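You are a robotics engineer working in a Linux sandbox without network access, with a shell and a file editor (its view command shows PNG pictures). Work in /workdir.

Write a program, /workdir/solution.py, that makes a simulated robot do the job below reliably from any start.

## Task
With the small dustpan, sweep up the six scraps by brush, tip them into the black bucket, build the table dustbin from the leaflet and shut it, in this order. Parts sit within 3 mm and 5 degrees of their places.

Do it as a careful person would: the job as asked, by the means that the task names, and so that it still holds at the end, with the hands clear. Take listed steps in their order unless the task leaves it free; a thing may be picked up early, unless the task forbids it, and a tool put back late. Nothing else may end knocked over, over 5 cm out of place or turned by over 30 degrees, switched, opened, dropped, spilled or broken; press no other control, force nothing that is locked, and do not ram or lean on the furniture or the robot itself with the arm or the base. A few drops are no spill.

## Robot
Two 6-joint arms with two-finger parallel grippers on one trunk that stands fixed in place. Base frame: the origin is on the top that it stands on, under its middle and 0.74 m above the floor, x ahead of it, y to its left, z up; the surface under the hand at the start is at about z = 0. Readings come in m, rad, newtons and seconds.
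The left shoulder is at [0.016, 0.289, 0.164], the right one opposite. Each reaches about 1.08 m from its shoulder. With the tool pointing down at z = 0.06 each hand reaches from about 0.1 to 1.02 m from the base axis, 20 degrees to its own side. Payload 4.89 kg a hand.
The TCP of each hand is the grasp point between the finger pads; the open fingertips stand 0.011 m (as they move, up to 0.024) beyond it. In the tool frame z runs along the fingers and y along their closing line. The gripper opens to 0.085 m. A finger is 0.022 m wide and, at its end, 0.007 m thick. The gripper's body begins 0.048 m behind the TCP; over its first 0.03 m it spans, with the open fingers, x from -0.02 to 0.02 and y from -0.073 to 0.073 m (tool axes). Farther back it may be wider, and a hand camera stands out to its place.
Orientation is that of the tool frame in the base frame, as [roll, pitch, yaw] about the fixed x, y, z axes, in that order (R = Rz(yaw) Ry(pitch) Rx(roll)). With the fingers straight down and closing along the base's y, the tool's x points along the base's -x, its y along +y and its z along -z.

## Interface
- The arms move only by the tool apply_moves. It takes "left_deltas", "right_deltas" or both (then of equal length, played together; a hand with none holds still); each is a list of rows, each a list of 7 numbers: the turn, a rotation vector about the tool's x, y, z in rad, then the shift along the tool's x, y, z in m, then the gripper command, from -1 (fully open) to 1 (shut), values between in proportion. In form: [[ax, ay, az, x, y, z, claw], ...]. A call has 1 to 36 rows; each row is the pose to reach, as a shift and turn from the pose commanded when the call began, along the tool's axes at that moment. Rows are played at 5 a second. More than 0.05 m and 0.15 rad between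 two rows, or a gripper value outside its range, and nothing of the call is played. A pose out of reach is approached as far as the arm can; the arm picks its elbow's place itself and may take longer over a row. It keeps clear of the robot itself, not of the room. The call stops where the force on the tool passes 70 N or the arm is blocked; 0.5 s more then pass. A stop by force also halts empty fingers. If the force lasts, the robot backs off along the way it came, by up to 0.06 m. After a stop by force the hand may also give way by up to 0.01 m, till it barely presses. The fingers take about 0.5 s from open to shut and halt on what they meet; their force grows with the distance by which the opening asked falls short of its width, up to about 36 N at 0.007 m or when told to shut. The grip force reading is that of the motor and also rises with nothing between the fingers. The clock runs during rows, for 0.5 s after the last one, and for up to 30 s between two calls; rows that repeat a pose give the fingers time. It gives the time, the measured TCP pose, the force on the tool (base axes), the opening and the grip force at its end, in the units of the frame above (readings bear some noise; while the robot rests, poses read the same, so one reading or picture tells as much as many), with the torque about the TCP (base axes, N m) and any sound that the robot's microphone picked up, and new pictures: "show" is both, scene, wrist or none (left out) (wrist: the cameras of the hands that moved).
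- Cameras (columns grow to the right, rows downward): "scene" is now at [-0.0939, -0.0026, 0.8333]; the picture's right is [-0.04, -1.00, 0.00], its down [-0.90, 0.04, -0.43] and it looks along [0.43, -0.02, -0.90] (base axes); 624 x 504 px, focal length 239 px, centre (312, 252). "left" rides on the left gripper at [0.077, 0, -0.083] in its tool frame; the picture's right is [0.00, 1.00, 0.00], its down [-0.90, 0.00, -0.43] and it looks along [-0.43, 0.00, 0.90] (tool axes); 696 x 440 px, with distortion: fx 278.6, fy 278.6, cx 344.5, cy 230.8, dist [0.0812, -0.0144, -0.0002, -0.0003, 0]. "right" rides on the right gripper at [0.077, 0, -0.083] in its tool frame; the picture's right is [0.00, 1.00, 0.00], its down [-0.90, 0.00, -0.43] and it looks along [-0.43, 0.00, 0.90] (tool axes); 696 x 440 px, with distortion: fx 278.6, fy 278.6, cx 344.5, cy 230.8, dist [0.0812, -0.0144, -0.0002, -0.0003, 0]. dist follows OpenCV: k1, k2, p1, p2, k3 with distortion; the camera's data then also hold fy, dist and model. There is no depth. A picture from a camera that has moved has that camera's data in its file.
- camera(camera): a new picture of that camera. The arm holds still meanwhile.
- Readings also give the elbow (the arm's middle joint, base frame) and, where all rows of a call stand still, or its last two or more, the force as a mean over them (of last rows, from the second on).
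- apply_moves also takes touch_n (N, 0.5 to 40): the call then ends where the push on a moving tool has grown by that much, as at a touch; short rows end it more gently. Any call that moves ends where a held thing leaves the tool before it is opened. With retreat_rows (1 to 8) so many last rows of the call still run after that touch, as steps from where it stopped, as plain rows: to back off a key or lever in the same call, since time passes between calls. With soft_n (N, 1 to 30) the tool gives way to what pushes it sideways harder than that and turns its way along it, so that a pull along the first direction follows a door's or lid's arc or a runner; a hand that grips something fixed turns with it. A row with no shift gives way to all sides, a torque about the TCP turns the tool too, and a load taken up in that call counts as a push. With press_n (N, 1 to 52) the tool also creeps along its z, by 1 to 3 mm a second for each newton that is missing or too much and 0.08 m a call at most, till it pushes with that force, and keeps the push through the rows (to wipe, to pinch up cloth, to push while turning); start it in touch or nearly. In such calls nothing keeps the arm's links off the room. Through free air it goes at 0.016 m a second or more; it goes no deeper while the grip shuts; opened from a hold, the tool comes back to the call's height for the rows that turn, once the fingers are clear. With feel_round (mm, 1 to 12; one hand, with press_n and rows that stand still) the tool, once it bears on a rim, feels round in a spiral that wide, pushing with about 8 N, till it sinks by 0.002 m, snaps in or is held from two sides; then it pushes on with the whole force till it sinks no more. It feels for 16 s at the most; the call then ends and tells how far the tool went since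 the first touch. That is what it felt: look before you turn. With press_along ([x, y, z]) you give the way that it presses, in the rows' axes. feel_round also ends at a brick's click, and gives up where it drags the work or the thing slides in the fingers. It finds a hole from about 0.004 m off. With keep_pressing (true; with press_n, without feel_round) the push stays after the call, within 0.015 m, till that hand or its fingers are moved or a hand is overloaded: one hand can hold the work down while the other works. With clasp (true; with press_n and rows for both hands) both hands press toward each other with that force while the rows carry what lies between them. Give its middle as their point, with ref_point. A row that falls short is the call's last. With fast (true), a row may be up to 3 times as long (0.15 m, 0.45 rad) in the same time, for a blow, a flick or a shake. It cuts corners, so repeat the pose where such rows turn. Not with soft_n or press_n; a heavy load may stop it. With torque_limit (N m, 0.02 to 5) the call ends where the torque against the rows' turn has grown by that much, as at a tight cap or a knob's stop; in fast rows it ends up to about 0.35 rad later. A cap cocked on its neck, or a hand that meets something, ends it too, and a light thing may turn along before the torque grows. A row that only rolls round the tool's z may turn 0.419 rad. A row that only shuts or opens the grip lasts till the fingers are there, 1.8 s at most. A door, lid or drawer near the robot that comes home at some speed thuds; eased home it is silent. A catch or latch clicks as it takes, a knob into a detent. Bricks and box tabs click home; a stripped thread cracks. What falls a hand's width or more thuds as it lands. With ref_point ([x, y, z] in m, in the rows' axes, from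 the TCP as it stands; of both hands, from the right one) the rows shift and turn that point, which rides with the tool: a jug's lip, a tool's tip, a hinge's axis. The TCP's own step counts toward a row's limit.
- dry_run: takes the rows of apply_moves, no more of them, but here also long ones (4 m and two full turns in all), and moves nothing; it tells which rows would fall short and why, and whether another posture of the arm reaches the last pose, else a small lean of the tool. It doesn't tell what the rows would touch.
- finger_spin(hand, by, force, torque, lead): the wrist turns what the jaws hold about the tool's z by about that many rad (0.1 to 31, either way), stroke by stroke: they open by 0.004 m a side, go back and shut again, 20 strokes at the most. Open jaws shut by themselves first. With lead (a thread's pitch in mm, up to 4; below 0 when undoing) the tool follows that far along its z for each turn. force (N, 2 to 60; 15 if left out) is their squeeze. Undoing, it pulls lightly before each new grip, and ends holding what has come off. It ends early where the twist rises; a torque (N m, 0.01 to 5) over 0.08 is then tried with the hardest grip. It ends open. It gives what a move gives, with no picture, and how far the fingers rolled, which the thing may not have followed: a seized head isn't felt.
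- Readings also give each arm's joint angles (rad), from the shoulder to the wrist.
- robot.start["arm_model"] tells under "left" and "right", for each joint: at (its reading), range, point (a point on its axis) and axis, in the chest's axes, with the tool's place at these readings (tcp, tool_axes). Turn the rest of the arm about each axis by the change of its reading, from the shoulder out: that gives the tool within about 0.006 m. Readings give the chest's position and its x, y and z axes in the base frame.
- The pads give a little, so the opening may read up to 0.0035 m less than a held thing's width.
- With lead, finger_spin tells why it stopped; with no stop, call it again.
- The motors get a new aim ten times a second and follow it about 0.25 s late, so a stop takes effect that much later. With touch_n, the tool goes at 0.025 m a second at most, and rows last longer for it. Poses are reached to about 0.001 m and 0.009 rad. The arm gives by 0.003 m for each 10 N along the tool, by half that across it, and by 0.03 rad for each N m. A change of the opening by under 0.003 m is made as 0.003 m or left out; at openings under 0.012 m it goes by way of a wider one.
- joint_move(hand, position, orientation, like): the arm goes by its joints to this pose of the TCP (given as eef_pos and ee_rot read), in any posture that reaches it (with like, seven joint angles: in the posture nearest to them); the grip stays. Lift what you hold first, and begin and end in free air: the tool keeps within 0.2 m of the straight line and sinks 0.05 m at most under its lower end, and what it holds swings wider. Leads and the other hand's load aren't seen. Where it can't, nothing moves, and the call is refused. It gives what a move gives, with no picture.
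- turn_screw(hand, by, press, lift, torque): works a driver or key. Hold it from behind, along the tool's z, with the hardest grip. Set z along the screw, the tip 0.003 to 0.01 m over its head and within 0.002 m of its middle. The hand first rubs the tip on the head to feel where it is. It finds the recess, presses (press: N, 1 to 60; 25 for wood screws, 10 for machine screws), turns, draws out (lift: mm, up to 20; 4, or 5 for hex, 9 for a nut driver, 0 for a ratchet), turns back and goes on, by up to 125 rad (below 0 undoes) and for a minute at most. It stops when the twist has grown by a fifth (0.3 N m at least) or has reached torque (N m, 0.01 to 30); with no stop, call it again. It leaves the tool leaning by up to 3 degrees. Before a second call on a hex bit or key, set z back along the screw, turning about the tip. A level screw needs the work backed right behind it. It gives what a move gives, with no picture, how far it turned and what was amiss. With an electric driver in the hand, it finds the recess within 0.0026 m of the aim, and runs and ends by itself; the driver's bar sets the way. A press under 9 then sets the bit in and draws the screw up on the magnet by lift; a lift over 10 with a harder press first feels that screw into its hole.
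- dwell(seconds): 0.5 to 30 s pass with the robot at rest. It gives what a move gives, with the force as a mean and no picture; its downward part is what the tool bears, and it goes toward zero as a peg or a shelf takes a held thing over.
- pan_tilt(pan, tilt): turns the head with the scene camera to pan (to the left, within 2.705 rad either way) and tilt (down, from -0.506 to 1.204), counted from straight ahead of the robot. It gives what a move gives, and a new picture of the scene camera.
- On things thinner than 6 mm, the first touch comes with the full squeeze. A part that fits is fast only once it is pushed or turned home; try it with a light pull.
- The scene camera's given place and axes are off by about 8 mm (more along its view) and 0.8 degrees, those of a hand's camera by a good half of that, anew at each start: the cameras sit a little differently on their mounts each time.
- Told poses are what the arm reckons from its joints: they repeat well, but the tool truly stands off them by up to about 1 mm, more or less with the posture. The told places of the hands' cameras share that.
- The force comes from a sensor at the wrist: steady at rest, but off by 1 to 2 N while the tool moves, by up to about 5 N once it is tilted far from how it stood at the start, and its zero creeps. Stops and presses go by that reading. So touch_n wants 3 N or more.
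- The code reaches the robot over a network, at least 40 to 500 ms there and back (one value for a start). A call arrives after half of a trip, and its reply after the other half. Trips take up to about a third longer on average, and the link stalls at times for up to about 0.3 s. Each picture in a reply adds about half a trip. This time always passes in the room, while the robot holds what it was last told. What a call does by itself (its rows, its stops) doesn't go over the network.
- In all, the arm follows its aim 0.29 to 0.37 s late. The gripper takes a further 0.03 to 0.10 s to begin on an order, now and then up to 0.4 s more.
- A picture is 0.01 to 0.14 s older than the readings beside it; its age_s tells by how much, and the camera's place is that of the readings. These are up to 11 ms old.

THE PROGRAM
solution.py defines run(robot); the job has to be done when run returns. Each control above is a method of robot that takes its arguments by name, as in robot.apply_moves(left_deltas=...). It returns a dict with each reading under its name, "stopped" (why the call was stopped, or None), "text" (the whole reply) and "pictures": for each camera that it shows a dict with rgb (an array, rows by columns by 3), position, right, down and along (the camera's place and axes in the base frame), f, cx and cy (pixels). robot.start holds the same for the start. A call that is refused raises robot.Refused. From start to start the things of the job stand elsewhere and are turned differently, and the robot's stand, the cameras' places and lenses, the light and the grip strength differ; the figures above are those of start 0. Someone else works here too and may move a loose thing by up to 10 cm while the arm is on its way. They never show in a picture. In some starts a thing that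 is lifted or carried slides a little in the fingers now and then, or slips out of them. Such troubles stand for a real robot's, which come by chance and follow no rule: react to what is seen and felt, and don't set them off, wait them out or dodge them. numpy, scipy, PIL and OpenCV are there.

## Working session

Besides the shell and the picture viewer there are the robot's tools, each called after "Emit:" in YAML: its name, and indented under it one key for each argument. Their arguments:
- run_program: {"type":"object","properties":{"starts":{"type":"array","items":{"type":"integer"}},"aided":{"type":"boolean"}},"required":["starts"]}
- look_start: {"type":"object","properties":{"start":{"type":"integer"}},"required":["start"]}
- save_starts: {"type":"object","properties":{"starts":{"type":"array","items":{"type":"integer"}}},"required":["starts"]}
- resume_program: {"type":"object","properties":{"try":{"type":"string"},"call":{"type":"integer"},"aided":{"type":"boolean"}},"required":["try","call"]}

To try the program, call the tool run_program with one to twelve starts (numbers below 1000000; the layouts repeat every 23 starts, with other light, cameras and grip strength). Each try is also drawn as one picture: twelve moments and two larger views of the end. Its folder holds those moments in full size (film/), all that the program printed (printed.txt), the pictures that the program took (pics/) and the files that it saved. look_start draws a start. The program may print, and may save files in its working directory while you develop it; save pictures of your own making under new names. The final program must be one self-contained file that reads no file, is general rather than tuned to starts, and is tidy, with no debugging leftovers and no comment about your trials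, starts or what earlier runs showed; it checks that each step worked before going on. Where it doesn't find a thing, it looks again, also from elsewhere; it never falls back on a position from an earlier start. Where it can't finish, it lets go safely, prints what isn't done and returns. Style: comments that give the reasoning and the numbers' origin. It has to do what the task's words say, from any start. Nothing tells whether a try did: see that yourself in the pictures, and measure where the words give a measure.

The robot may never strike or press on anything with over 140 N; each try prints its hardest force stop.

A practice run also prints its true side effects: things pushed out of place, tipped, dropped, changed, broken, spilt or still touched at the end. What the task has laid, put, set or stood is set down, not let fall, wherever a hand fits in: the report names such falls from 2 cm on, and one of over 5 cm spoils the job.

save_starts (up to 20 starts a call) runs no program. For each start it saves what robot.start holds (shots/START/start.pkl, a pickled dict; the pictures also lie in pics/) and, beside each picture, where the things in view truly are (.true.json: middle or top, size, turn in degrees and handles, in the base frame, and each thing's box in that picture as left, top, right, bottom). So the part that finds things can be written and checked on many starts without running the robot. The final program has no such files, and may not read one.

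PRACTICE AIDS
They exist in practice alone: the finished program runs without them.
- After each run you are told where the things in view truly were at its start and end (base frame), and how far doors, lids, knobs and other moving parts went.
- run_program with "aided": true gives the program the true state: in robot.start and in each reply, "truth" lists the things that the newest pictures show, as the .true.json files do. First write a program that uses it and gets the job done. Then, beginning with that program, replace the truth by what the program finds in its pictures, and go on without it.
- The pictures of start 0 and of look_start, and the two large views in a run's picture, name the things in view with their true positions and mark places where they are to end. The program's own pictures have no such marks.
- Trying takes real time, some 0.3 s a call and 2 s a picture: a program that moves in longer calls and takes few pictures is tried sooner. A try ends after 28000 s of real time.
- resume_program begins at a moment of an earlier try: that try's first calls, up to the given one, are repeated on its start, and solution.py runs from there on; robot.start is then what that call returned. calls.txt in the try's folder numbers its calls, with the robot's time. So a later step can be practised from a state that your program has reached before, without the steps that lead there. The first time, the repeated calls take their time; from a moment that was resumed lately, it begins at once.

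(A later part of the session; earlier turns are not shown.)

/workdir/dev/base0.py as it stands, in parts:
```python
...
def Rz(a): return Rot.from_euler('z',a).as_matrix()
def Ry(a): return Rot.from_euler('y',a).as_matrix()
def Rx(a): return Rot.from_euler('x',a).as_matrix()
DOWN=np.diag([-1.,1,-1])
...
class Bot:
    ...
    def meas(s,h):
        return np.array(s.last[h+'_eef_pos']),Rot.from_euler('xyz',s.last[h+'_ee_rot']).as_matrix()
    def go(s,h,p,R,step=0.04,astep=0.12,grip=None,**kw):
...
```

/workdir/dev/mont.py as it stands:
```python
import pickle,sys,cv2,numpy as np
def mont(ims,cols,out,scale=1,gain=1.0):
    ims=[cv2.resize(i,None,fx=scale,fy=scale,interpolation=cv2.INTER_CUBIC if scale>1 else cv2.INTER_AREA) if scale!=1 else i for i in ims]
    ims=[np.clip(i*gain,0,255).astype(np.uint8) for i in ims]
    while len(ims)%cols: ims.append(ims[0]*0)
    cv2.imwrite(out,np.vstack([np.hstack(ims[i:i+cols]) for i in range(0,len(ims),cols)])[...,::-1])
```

View /workdir/pics/t.png

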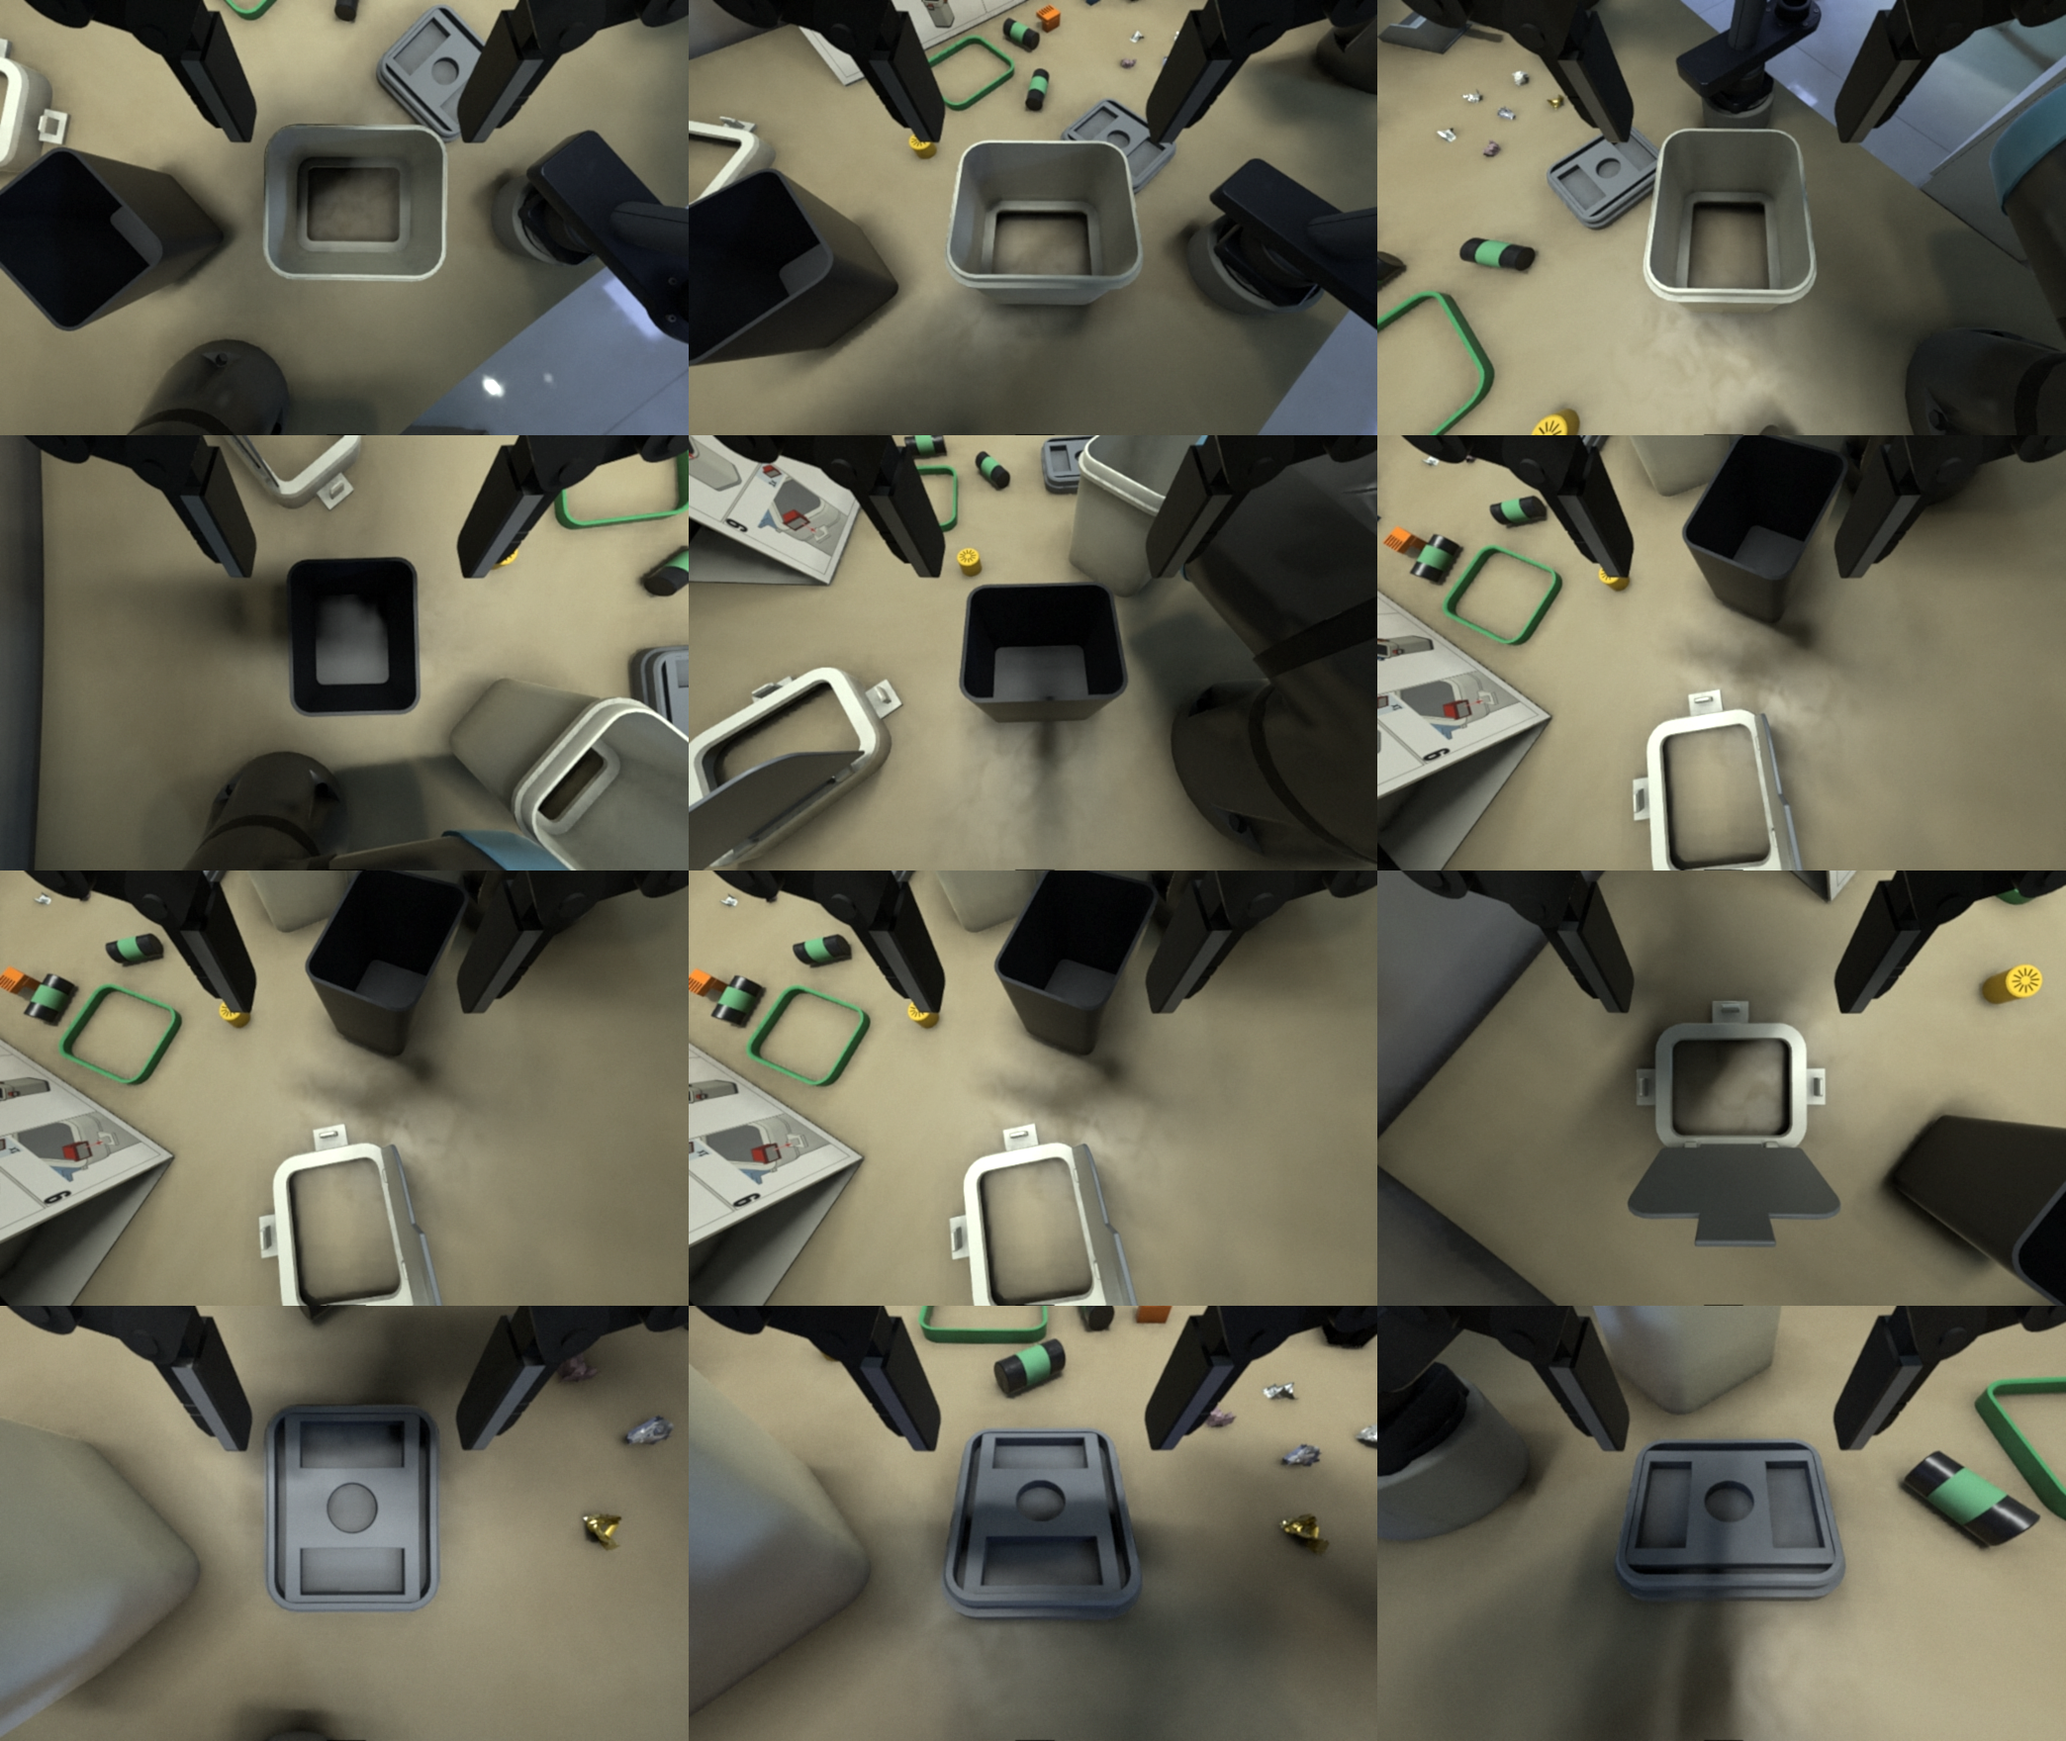

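View /workdir/pics/t2.png

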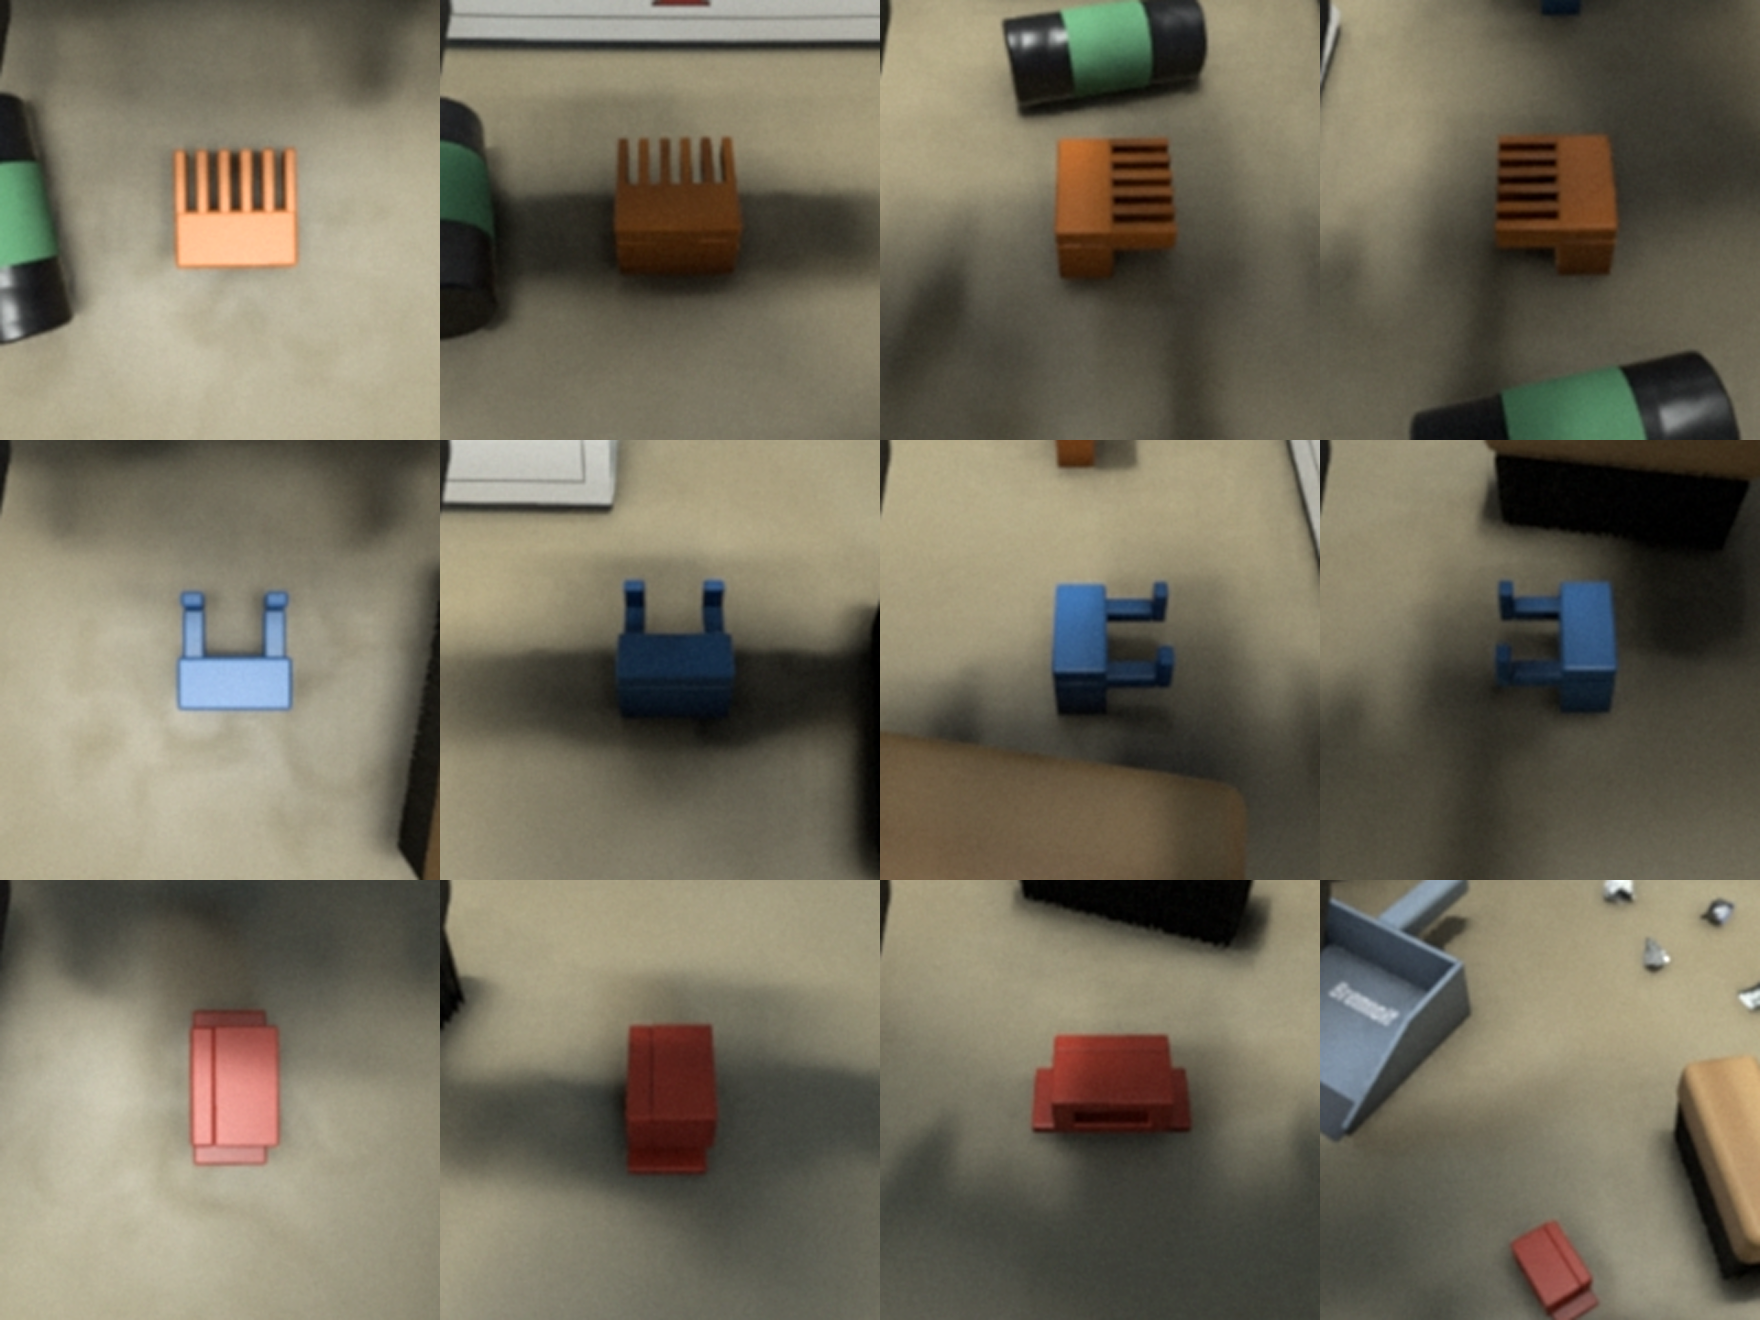

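```bash
cd /workdir; python3 - <<'E'
import sys; sys.path.insert(0,'/workdir/dev')
from mont import *
S=pickle.load(open('/workdir/runs/005_start0/shots.pkl','rb'))
im=[r['pictures'][h]['rgb'][::-1,::-1] for t,h,r in S]
mont([im[i] for i in(12,13,26,27,30,31)],3,'/workdir/pics/t.png',gain=1.2)
for t,h,r in S[26:]:
    print([ (x['name'],x['centre'],x.get('size')) for x in r['truth'] if x['name'] not in('bristles','leaflet') and x.get('size',[1])[0]<0.028 and 'roll' not in x['name']])
E
```

```text
[('paper crumb', [0.214, -0.249, 0.007], [0.022, 0.019, 0.014]), ('toffee wrapper', [0.193, -0.178, 0.006], [0.024, 0.018, 0.014])]
[('foil crumb', [0.281, -0.253, 0.005], [0.022, 0.017, 0.012]), ('paper crumb', [0.214, -0.249, 0.007], [0.022, 0.019, 0.014])]
[('foil crumb', [0.281, -0.253, 0.005], [0.022, 0.017, 0.012]), ('paper crumb', [0.214, -0.249, 0.007], [0.022, 0.019, 0.014])]
[('foil crumb', [0.281, -0.253, 0.005], [0.022, 0.017, 0.012]), ('paper crumb', [0.214, -0.249, 0.007], [0.022, 0.019, 0.014])]
[('milk sweet wrapper', [0.256, -0.196, 0.007], [0.025, 0.017, 0.013]), ('torn wrapper corner', [0.329, -0.209, 0.006], [0.024, 0.017, 0.012]), ('paper crumb', [0.294, -0.149, 0.007], [0.023, 0.018, 0.013]), ('foil crumb', [0.281, -0.253, 0.005], [0.022, 0.017, 0.012])]
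[('milk sweet wrapper', [0.256, -0.196, 0.007], [0.025, 0.017, 0.013]), ('paper crumb', [0.214, -0.249, 0.007], [0.022, 0.019, 0.014]), ('foil crumb', [0.281, -0.253, 0.005], [0.022, 0.017, 0.012]), ('toffee wrapper', [0.193, -0.178, 0.006], [0.024, 0.018, 0.014])]
```

View /workdir/pics/t.png

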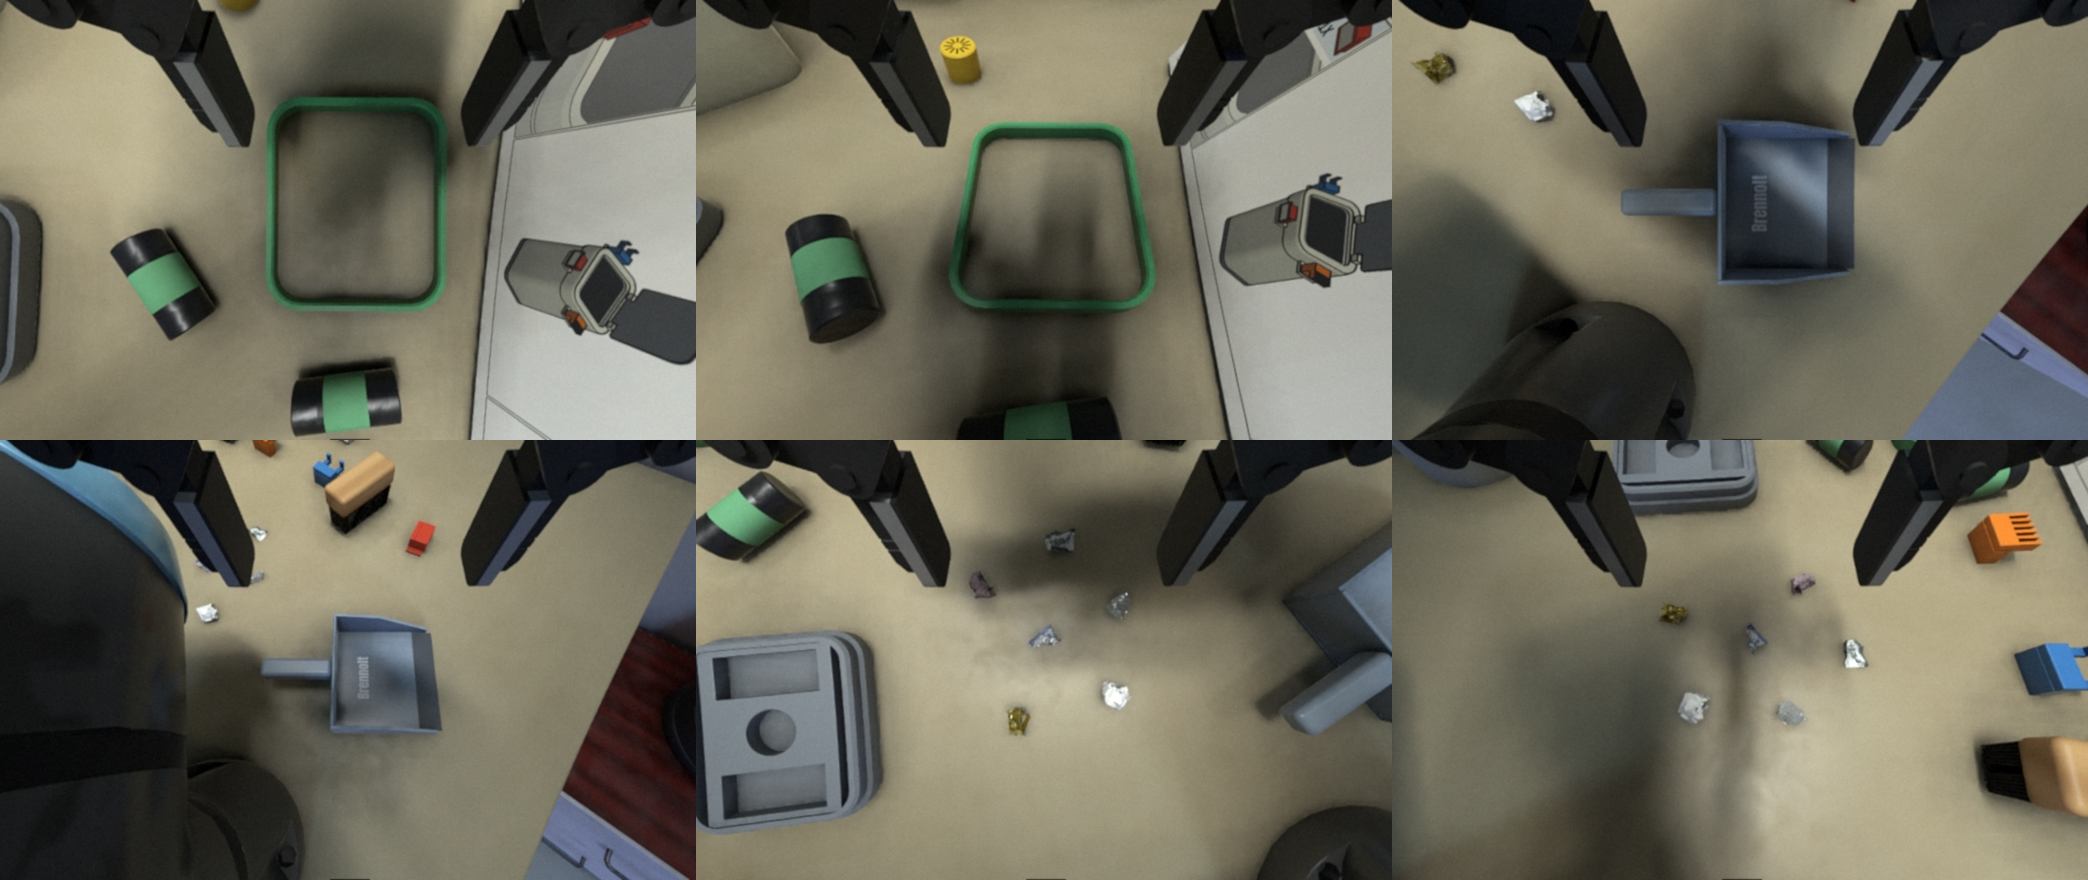

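View /workdir/runs/005_start0/film.png

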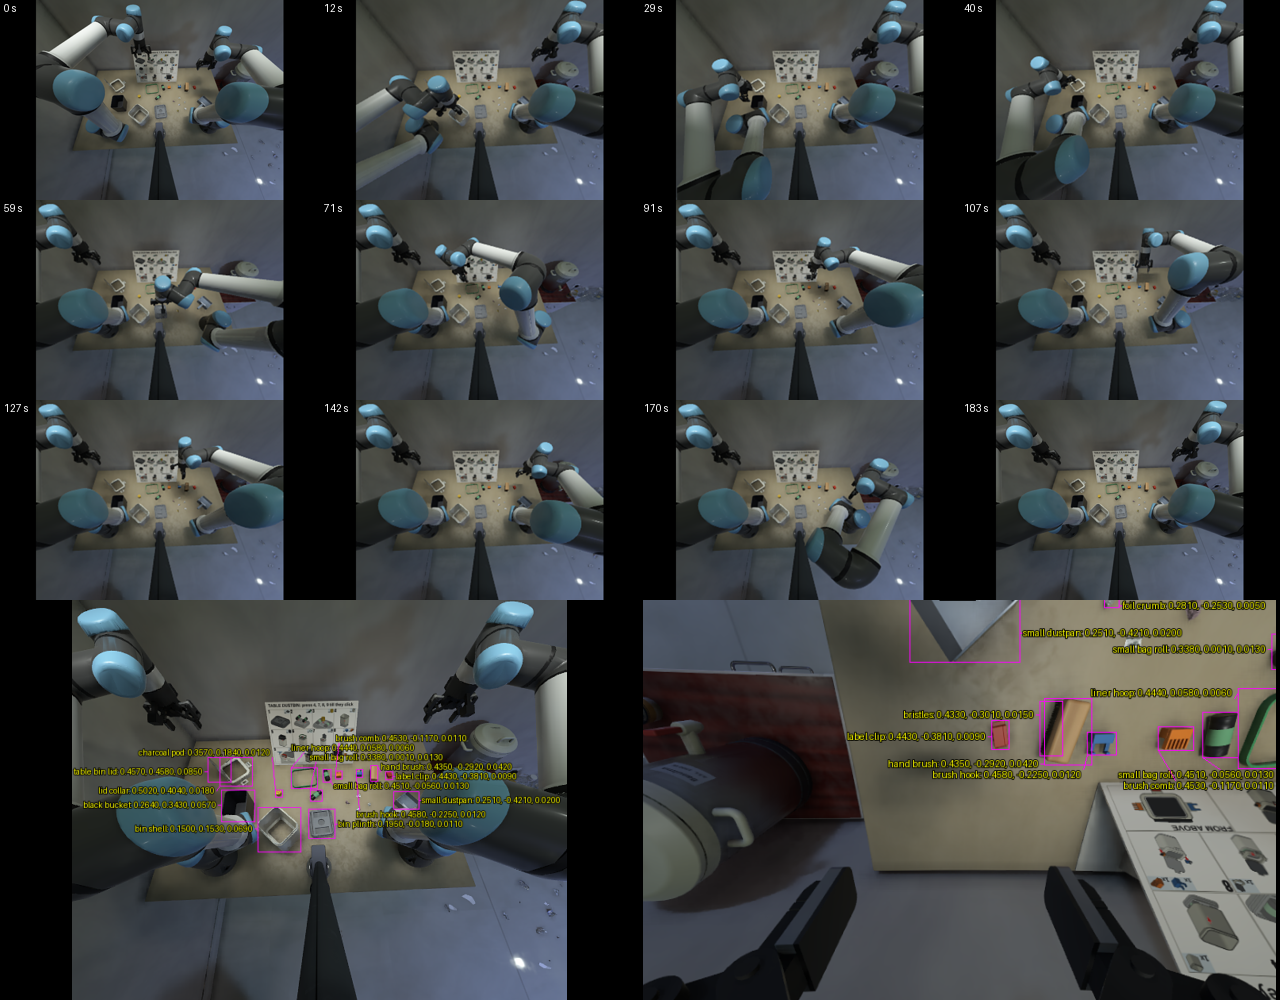

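```bash
cd /workdir; cat > dev/kin0.py <<'E'
SIDE={'left':1.0,'right':-1.0}
def ik(hand,p,R):
    """analytic, elbow up"""
    s=SIDE[hand]; M=np.diag([1,-s,1.0])     # mirror to a right arm
    p=M@p; x,y,z=(M@R).T
    w=p-0.242*z-np.array([0.06,-0.42,0.1638])
    r=np.hypot(w[0],w[1])
    if r<0.135: return None
    q1=np.arctan2(w[1],w[0])-np.arcsin(0.134/r)
    f=np.array([np.cos(q1),np.sin(q1),0]); l=np.array([-f[1],f[0],0])
    a=np.cross(z,l); n=np.linalg.norm(a); a/=n      # wrist2 axis, outward
    q5=np.arctan2(n,-z@l)
    u=w-0.1*a; ur,uz=u@f,u[2]
    c=(ur*ur+uz*uz-0.425**2-0.392**2)/(2*0.425*0.392)
    if abs(c)>1: return None
    q3=np.arccos(c)
    q2=np.arctan2(ur,uz)-np.arctan2(0.392*np.sin(q3),0.425+0.392*np.cos(q3))
    q4=q2+q3-np.arctan2(a@f,a[2])+np.pi/2
    q6=np.arctan2(-x@np.cross(z,a),-x@a)
    return np.array([q1,q2,q3,q4,q5,q6])
E
python3 - <<'E'
import numpy as np,pickle
from scipy.spatial.transform import Rotation as Rot
exec(open('/workdir/dev/kin0.py').read())
for s in (0,1,5):
  st=pickle.load(open(f'/workdir/shots/{s}/start.pkl','rb'))
  for h in('left','right'):
    print(h,np.round(ik(h,np.array(st[h+'_eef_pos']),Rot.from_euler('xyz',st[h+'_ee_rot']).as_matrix()),3),st[h+'_joint angles'])
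S=pickle.load(open('/workdir/runs/005_start0/shots.pkl','rb'))
print(S[2][2]['pictures'])
E
cat dev/base0.py dev/kin0.py > solution.py; cat >> solution.py <<'E'
def rows_to(b,h,poses):
    a,A=b.cmd[h]
    return [list(map(float,[*Rot.from_matrix(A.T@Q).as_rotvec(),*(A.T@(np.array(q)-a)),-1])) for q,Q in poses]
def run(robot):
    b=Bot(robot)
    b.go('right',[0.45,-0.45,0.35],DOWN)
    b.go('left',[0.45,0.45,0.35],DOWN)
    for h in ('left','right'):
      for yaw,pit,rol in((0.7,0.3,0),(-1.2,-0.3,0.3),(0,0,0)):
        R=Rz(yaw)@Ry(pit)@Rx(rol)@DOWN; p=np.array([.45,SIDE[h]*.45,.35])
        b.go(h,p,R); print(np.round(ik(h,*b.meas(h)),3))
    import time
    for z in(0.03,0.2):
        t=time.time()
        r=robot.dry_run(right_deltas=rows_to(b,'right',[([x,-0.42,z],DOWN) for x in np.arange(0.40,0.15,-0.02)]))
        print(time.time()-t,{k:v for k,v in r.items() if k!='truth'})
    r=robot.dry_run(left_deltas=rows_to(b,'left',[([0.4,y,0.05],DOWN) for y in np.arange(0.2,-0.55,-0.05)]))
    print(r['text'])
    r=robot.dry_run(left_deltas=rows_to(b,'left',[([x,0.0,0.05],DOWN) for x in np.arange(0.4,0.0,-0.02)]))
    print(r['text'])
    r=robot.dry_run(left_deltas=rows_to(b,'left',[([0.4,0.2,0.05],DOWN)]))
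    print(r['text'])
    print(b.last['text'])
E
```

```text
left [0.329 0.171 1.477 1.647 1.57  0.329] [0.328, 0.169, 0.0, 1.478, 1.649, 1.571, 0.328]
right [-0.241 -0.209  2.028  1.821  1.568 -0.242] [-0.241, -0.209, 0.0, 2.028, 1.822, 1.574, -0.241]
left [0.183 0.017 1.642 1.659 1.57  0.182] [0.182, 0.016, 0.0, 1.644, 1.662, 1.571, 0.182]
right [0.087 0.067 1.744 1.81  1.571 0.088] [0.087, 0.066, 0.0, 1.744, 1.81, 1.571, 0.089]
left [-0.207 -0.1    1.901  1.801  1.57  -0.209] [-0.208, -0.099, 0.0, 1.901, 1.801, 1.571, -0.209]
right [0.531 0.158 1.412 1.571 1.571 0.531] [0.531, 0.159, 0.0, 1.412, 1.571, 1.571, 0.531]
{'left': {'position': array([0.2005, 0.2205, 0.3188]), 'right': array([ 0.7684, -0.6399, -0.0035]), 'down': array([-0.5791, -0.6978,  0.4217]), 'along': array([-0.2723, -0.322 , -0.9067]), 'f': 278.6, 'cx': 344.5, 'cy': 230.8, 'fy': 278.6, 'dist': array([ 0.0812, -0.0144, -0.0002, -0.0003,  0.    ]), 'model': 'radial', 'age_s': 0.047, 'rgb': array([[[ 26,  26,  20],
        [ 24,  24,  19],
        [ 23,  23,  18],
        ...,
        [136, 130, 102],
        [136, 130, 102],
        [137, 132, 103]],

       [[ 24,  24,  19],
        [ 23,  23,  18],
        [ 22,  22,  18],
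        ...,
        [137, 131, 102],
        [136, 129, 102],
        [136, 130, 103]],

       [[ 24,  24,  19],
        [ 23,  22,  18],
        [ 22,  22,  18],
        ...,
        [137, 131, 103],
        [134, 128, 101],
        [135, 129, 102]],

       ...,

       [[ 14,  16,  13],
        [ 12,  15,  12],
        [ 13,  15,  12],
        ...,
        [ 70,  70,  59],
        [ 71,  70,  60],
        [ 70,  69,  59]],

       [[ 13,  16,  13],
        [ 12,  15,  12],
        [ 12,  14,  11],
        ...,
        [ 70,  70,  59],
        [ 69,  69,  58],
        [ 71,  71,  60]],

       [[ 13,  16,  12],
        [ 12,  14,  11],
        [ 13,  14,  12],
        ...,
        [ 69,  71,  58],
        [ 69,  69,  57],
        [ 69,  70,  57]]], shape=(440, 696, 3), dtype=uint8)}}
```

Emit:
run_program:
  starts: [0]

```text
start 0: the program ran to its end; ended at 23 s after 13 calls; force stops 0; side effects: none; picture: runs/006_start0/film.png
truly, at the start (base frame, m): small dustpan middle [0.251, -0.421, 0.02], turned 37.0 degrees; black bucket middle [0.264, 0.343, 0.057], turned -178.0 degrees; bin plinth middle [0.195, -0.018, 0.011], turned -175.0 degrees; small bag roll middle [0.338, 0.001, 0.013], turned -141.0 degrees; small bag roll middle [0.451, -0.056, 0.013], turned 103.0 degrees; charcoal pod middle [0.357, 0.184, 0.012], turned 12.0 degrees; liner hoop middle [0.444, 0.058, 0.006], turned -84.0 degrees; bin shell middle [0.146, 0.156, 0.069], turned 50.0 degrees; lid collar middle [0.502, 0.404, 0.018], turned 39.0 degrees; brush comb middle [0.453, -0.117, 0.011], turned 1.0 degrees; brush hook middle [0.458, -0.225, 0.012], turned 180.0 degrees; label clip middle [0.443, -0.381, 0.009], turned -169.0 degrees; hand brush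 middle [0.435, -0.292, 0.042], turned -10.0 degrees; bristles middle [0.433, -0.301, 0.015], turned to -0.0 degrees (shut -45.0, open 45.0); bristles middle [0.436, -0.284, 0.015], turned to -0.0 degrees (shut -45.0, open 45.0); leaflet middle [0.625, 0.004, 0.133], turned -91.0 degrees
truly, at the end (base frame, m): small dustpan middle [0.251, -0.421, 0.02], turned 37.0 degrees; black bucket middle [0.273, 0.348, 0.057], turned -178.0 degrees; bin plinth middle [0.195, -0.018, 0.011], turned -175.0 degrees; small bag roll middle [0.338, 0.001, 0.013], turned -141.0 degrees; small bag roll middle [0.451, -0.056, 0.013], turned 103.0 degrees; charcoal pod middle [0.357, 0.184, 0.012], turned 12.0 degrees; liner hoop middle [0.444, 0.058, 0.006], turned -84.0 degrees; bin shell middle [0.151, 0.154, 0.069], turned 46.0 degrees; lid collar middle [0.502, 0.404, 0.018], turned 39.0 degrees; brush comb middle [0.453, -0.117, 0.011], turned 1.0 degrees; brush hook middle [0.458, -0.225, 0.012], turned 180.0 degrees; label clip middle [0.443, -0.381, 0.009], turned -169.0 degrees; table bin lid middle [0.457, 0.458, 0.085], turned to 96.0 degrees (shut 0.0, open 96.0); hand brush middle [0.435, -0.292, 0.042], turned -10.0 degrees; bristles middle [0.433, -0.301, 0.015], turned to -0.0 degrees (shut -45.0, open 45.0); bristles middle [0.436, -0.284, 0.015], turned to -0.0 degrees (shut -45.0, open 45.0)
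truly, parts that move: bristles turns from -45 (shut) to 45 (open) degrees: -0 at the start, -0 to -0 on the way, -0 at the end; bristles turns from -45 (shut) to 45 (open) degrees: -0 at the start, -0 to -0 on the way, -0 at the end; table bin lid turns from 0 (shut) to 96 (open) degrees: 96 at the start, 96 to 96 on the way, 96 at the end
ight err [0. 0. 0.] [-0.0006 -0.0039 -0.0035] [-0.44, -0.536, 0.0, 2.107, 1.995, 1.552, 0.723] [-2.0, -0.5, 0.7]
[-0.439 -0.536  2.106  1.995  1.59   0.723]
right err [-0.2  0.5  0.1] [ 0.0036 -0.005   0.0004] [-0.429, -0.3, 0.0, 1.815, 1.518, 1.566, -0.429] [-0.1, -0.2, -0.1]
[-0.429 -0.299  1.814  1.518  1.576 -0.429]
0.33321356773376465 {'stopped': None, 'text': "right hand would fall short: row 6, 7, 8, 9, 10, 11, 12, 13 (row 6: the arm would meet the robot's body; short by 0.008 m and 0.0 rad; no clear posture reaches the last pose from here)", 'right hand would fall short': "row 6, 7, 8, 9, 10, 11, 12, 13 (row 6: the arm would meet the robot's body; short by 0.008 m and 0.0 rad; no clear posture reaches the last pose from here)", 'pictures': {}}
0.29831767082214355 {'stopped': None, 'text': "right hand would fall short: row 8, 9, 10, 11, 12, 13 (row 8: the arm would meet the robot's body; short by 0.004 m and 0.0 rad; no clear posture reaches the last pose from here; it does with the tool turned by [-0.524, 0.0, 0.0] rad about the base axes)", 'right hand would fall short': "row 8, 9, 10, 11, 12, 13 (row 8: the arm would meet the robot's body; short by 0.004 m and 0.0 rad; no clear posture reaches the last pose from here; it does with the tool turned by [-0.524, 0.0, 0.0] rad about the base axes)", 'pictures': {}}
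left hand would fall short: row 14, 15 (row 14: the arm would meet the other arm; short by 0.043 m and 0.0 rad; no clear posture reaches the last pose from here)
left hand would fall short: row 16, 17, 18, 19, 20 (row 16: the arm would meet the robot's body; short by 0.004 m and 0.0 rad; no clear posture reaches the last pose from here)
every row is in reach
t: 22.4
left_eef_pos: [0.4502, 0.4504, 0.3497]
left_ee_rot: [3.141, -0.003, 3.14]
left_force: [-0.2, 0.2, -0.1]
left_torque: [-0.03, -0.03, 0.0]
left_finger_gap: 0.0851
left_finger_force: 0.1
left_joint angles: [-0.426, -0.293, 0.0, 1.81, 1.513, 1.573, -0.429]
left_elbow: [-0.049, 0.363, 0.571]
right_eef_pos: [0.4498, -0.4495, 0.3501]
right_ee_rot: [3.138, 0.005, 3.142]
right_force: [-0.1, -0.2, -0.1]
right_torque: [0.02, -0.04, 0.0]
right_finger_gap: 0.0851
right_finger_force: 0.1
right_joint angles: [-0.429, -0.3, 0.0, 1.815, 1.518, 1.566, -0.429]
right_elbow: [-0.0511, -0.361, 0.5702]
right joints allow a turn about the tool's z of: [3.491, -2.618]
chest position: [-0.0001, 0.0001, 0.1638]
chest axes: [[1.0, 0.0, 0.0], [0.0, 1.0, 0.0], [0.0, 0.0, 1.0]]
head pan, tilt: [-0.04, 1.122]
```

```bash
cd /workdir; cat $(ls -d runs/* | tail -1)/printed.txt
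```

```text
right err [ 0.3  0.  -0.2] [ 0.0006 -0.004   0.0006] [-0.428, -0.297, 0.0, 1.813, 1.52, 1.569, -0.428] [0.4, 0.5, -0.1]
left err [-0.3 -0.1 -0.1] [-0.0036 -0.002   0.0006] [-0.429, -0.298, 0.0, 1.813, 1.515, 1.567, -0.429] [-0.2, -0.2, -0.2]
left err [ 0.5  0.3 -0.4] [-0.0052  0.0009  0.0007] [-0.473, -0.131, 0.0, 1.639, 1.213, 1.501, 0.216] [-0.1, 1.2, 0.6]
[-0.473 -0.13   1.638  1.212  1.641  0.216]
left err [ 0.1  0.1 -0.6] [ 0.0009 -0.0023 -0.0018] [-0.679, -0.529, 0.0, 2.053, 1.737, 1.203, -1.794] [-1.2, 0.5, 0.2]
[-0.677 -0.529  2.053  1.739  1.938 -1.794]
left err [ 0.1  0.3 -0.3] [ 0.0006  0.003  -0.0016] [-0.426, -0.293, 0.0, 1.81, 1.513, 1.573, -0.428] [-0.4, 0.3, 0.0]
[-0.426 -0.294  1.81   1.514  1.569 -0.427]
right err [ 0.2  0.  -0.1] [ 0.0001 -0.0025  0.0001] [-0.271, -0.157, 0.0, 1.691, 1.365, 1.817, -0.949] [0.6, -0.8, -0.2]
[-0.27  -0.157  1.69   1.363  1.325 -0.949]
right err [0. 0. 0.] [-0.0006 -0.0039 -0.0035] [-0.44, -0.536, 0.0, 2.107, 1.995, 1.552, 0.723] [-2.0, -0.5, 0.7]
[-0.439 -0.536  2.106  1.995  1.59   0.723]
right err [-0.2  0.5  0.1] [ 0.0036 -0.005   0.0004] [-0.429, -0.3, 0.0, 1.815, 1.518, 1.566, -0.429] [-0.1, -0.2, -0.1]
[-0.429 -0.299  1.814  1.518  1.576 -0.429]
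0.33321356773376465 {'stopped': None, 'text': "right hand would fall short: row 6, 7, 8, 9, 10, 11, 12, 13 (row 6: the arm would meet the robot's body; short by 0.008 m and 0.0 rad; no clear posture reaches the last pose from here)", 'right hand would fall short': "row 6, 7, 8, 9, 10, 11, 12, 13 (row 6: the arm would meet the robot's body; short by 0.008 m and 0.0 rad; no clear posture reaches the last pose from here)", 'pictures': {}}
0.29831767082214355 {'stopped': None, 'text': "right hand would fall short: row 8, 9, 10, 11, 12, 13 (row 8: the arm would meet the robot's body; short by 0.004 m and 0.0 rad; no clear posture reaches the last pose from here; it does with the tool turned by [-0.524, 0.0, 0.0] rad about the base axes)", 'right hand would fall short': "row 8, 9, 10, 11, 12, 13 (row 8: the arm would meet the robot's body; short by 0.004 m and 0.0 rad; no clear posture reaches the last pose from here; it does with the tool turned by [-0.524, 0.0, 0.0] rad about the base axes)", 'pictures': {}}
left hand would fall short: row 14, 15 (row 14: the arm would meet the other arm; short by 0.043 m and 0.0 rad; no clear posture reaches the last pose from here)
left hand would fall short: row 16, 17, 18, 19, 20 (row 16: the arm would meet the robot's body; short by 0.004 m and 0.0 rad; no clear posture reaches the last pose from here)
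every row is in reach
t: 22.4
left_eef_pos: [0.4502, 0.4504, 0.3497]
left_ee_rot: [3.141, -0.003, 3.14]
left_force: [-0.2, 0.2, -0.1]
left_torque: [-0.03, -0.03, 0.0]
left_finger_gap: 0.0851
left_finger_force: 0.1
left_joint angles: [-0.426, -0.293, 0.0, 1.81, 1.513, 1.573, -0.429]
left_elbow: [-0.049, 0.363, 0.571]
right_eef_pos: [0.4498, -0.4495, 0.3501]
right_ee_rot: [3.138, 0.005, 3.142]
right_force: [-0.1, -0.2, -0.1]
right_torque: [0.02, -0.04, 0.0]
right_finger_gap: 0.0851
right_finger_force: 0.1
right_joint angles: [-0.429, -0.3, 0.0, 1.815, 1.518, 1.566, -0.429]
right_elbow: [-0.0511, -0.361, 0.5702]
right joints allow a turn about the tool's z of: [3.491, -2.618]
chest position: [-0.0001, 0.0001, 0.1638]
chest axes: [[1.0, 0.0, 0.0], [0.0, 1.0, 0.0], [0.0, 0.0, 1.0]]
head pan, tilt: [-0.04, 1.122]
```

```bash
cd /workdir; sed -i 's/q5=np.arctan2(n,-z@l)/q5=np.arctan2(n,z@l)/' dev/kin0.py; cat dev/base0.py dev/kin0.py > solution.py; cat >> solution.py <<'E'
import re
def rows_to(b,h,poses,g=-1):
    a,A=b.cmd[h]
    return [list(map(float,[*Rot.from_matrix(A.T@Q).as_rotvec(),*(A.T@(np.array(q)-a)),g])) for q,Q in poses]
def run(robot):
    b=Bot(robot)
    b.go('right',[0.6,-0.35,0.38],DOWN)
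    b.go('left',[0.55,0.2,0.4],DOWN)
    b.go('left',[0.75,0.36,0.45],DOWN)
    rng=np.random.default_rng(0); out=[]
    for i in range(900):
        mast=i%3==2
        yaw=rng.uniform(-2.6,3.0)+(0.9 if mast else 0); tilt=rng.choice([0,rng.uniform(0,.6),rng.uniform(0,1.1)]); az=rng.uniform(0,2*np.pi)
        rv=tilt*np.array([np.cos(az),np.sin(az),0])
        R=Rot.from_rotvec(rv).as_matrix()@Rz(yaw)@DOWN
        z=rng.choice([rng.uniform(.01,.06),rng.uniform(.01,.35)])
        if mast:
            a=rng.uniform(-1.2,0.9); d=np.array([np.cos(a),np.sin(a),0]); c=np.array([0,0,z]); rs=np.linspace(0.30,0.0,31)
        else:
            a=rng.uniform(0.2,0.7); d=np.array([np.cos(a),np.sin(a),0]); c=np.array([.06,-.42,z]); rs=np.linspace(0.42,0.06,31)
        P=[([0.55,-0.25,0.3],Rz(yaw/2)@DOWN),([0.5,-0.2,0.25],Rz(yaw)@DOWN)]+[(c+d*r,R) for r in rs]
        try: t=robot.dry_run(right_deltas=rows_to(b,'right',P))['text']
        except robot.Refused as e: t='REF '+str(e)
        out.append((mast,P,t))
    pickle.dump(out,open('dry.pkl','wb'))
E
```

```text
(no output)
```

Emit:
run_program:
  starts: [2]
  aided: true

```text
start 2: the program ran to its end; ended at 51 s after 903 calls; force stops 1, the hardest at 70 N; side effects: none; picture: runs/007_start2/film.png
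truly, at the start (base frame, m): small dustpan middle [0.277, -0.431, 0.02], turned 163.0 degrees; black bucket middle [0.258, 0.391, 0.057], turned 120.0 degrees; bin plinth middle [0.218, 0.0, 0.011], turned -125.0 degrees; small bag roll middle [0.356, 0.044, 0.013], turned -116.0 degrees; small bag roll middle [0.367, -0.257, 0.013], turned -55.0 degrees; charcoal pod middle [0.367, 0.3, 0.012], turned -115.0 degrees; liner hoop middle [0.401, 0.17, 0.006], turned -110.0 degrees; bin shell middle [0.245, 0.188, 0.069], turned 87.0 degrees; lid collar middle [0.536, 0.39, 0.018], turned 161.0 degrees; brush comb middle [0.438, -0.235, 0.011], turned -85.0 degrees; brush hook middle [0.397, -0.028, 0.012], turned 20.0 degrees; label clip middle [0.361, -0.094, 0.009], turned 104.0 degrees; leaflet middle [0.614, 0.018, 0.133], turned -90.0 degrees; table bin lid middle [0.513, 0.323, 0.085], turned to 96.0 degrees (shut 0.0, open 96.0); hand brush middle [0.435, -0.292, 0.042], turned -10.0 degrees; bristles middle [0.433, -0.301, 0.015], turned to -0.0 degrees (shut -45.0, open 45.0)
truly, at the end (base frame, m): small dustpan middle [0.277, -0.431, 0.02], turned 163.0 degrees; black bucket middle [0.258, 0.391, 0.057], turned 120.0 degrees; bin plinth middle [0.218, 0.0, 0.011], turned -125.0 degrees; small bag roll middle [0.356, 0.044, 0.013], turned -116.0 degrees; small bag roll middle [0.367, -0.257, 0.013], turned -55.0 degrees; charcoal pod middle [0.367, 0.3, 0.012], turned -115.0 degrees; liner hoop middle [0.401, 0.17, 0.006], turned -110.0 degrees; bin shell middle [0.245, 0.188, 0.069], turned 87.0 degrees; lid collar middle [0.536, 0.39, 0.018], turned 161.0 degrees; brush comb middle [0.438, -0.235, 0.011], turned -85.0 degrees; brush hook middle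 [0.397, -0.028, 0.012], turned 20.0 degrees; label clip middle [0.361, -0.094, 0.009], turned 104.0 degrees; hand brush middle [0.435, -0.292, 0.042], turned -10.0 degrees; table bin lid middle [0.513, 0.323, 0.085], turned to 96.0 degrees (shut 0.0, open 96.0); bristles middle [0.436, -0.284, 0.015], turned to -0.0 degrees (shut -45.0, open 45.0)
truly, parts that move: table bin lid turns from 0 (shut) to 96 (open) degrees: 96 at the start, 96 to 96 on the way, 96 at the end; bristles turns from -45 (shut) to 45 (open) degrees: -0 at the start, -0 to -0 on the way, -0 at the end; bristles turns from -45 (shut) to 45 (open) degrees: -0 at the start, -0 to -0 on the way, -0 at the end; bristles turns from -45 (shut) to 45 (open) degrees: -0 at the start, -0 to -0 on the way, -0 at the end
right err [-0.1  0.6  0.1] [-0.0036  0.     -0.0006] [-0.117, 0.087, 0.0, 1.395, 1.482, 1.574, -0.117] [0.1, -0.1, 0.1]
left err [-0.2  0.1 -0.1] [-0.0036 -0.002   0.0016] [0.169, 0.073, 0.0, 1.36, 1.435, 1.567, 0.169] [0.0, 0.0, -0.6]
STOP stopped in row 7 (left hand): the force on the tool passed its limit at 70 N (the readings are from after the stop); the commanded pose is now the measured one
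left err [-67.6 -53.5 -15.4] [-0.0016 -0.005  -0.0016] [-0.033, 0.337, 0.0, 0.946, 1.29, 1.567, -0.035] [-1.0, -0.5, 0.1]
```

```bash
cd /workdir; python3 - <<'E'
import pickle,re,glob,collections
D=pickle.load(open(sorted(glob.glob('/workdir/runs/*/dry.pkl'))[-1],'rb'))
c=collections.Counter()
for m,P,t in D:
    g=re.search(r'\(row (\d+): ([^;]*); short by ([\d.]+) m and ([\d.]+)',t)
    c[(m,g.group(2) if g else t[:50], int(g.group(1))<=3 if g else None)]+=1
for k,v in c.items(): print(k,v)
E
```

```text
(False, "the arm would meet the robot's body", False) 531
(False, "the arm would meet the robot's body", True) 13
(True, "the arm would meet the robot's body", False) 183
(True, 'the arm would meet the other arm', True) 17
(False, 'every row is in reach', None) 12
(True, 'every row is in reach', None) 8
(False, "the arm can't take that pose from this posture", False) 16
(True, 'joint 6 at its end (1 is at the shoulder)', True) 35
(True, "the arm would meet the robot's body", True) 44
(True, 'joint 6 at its end (1 is at the shoulder)', False) 4
(True, 'the arm would meet the other arm', False) 8
(False, 'joint 6 at its end (1 is at the shoulder)', False) 23
(True, "the arm can't take that pose from this posture", True) 1
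(False, 'joint 6 at its end (1 is at the shoulder)', True) 5
```

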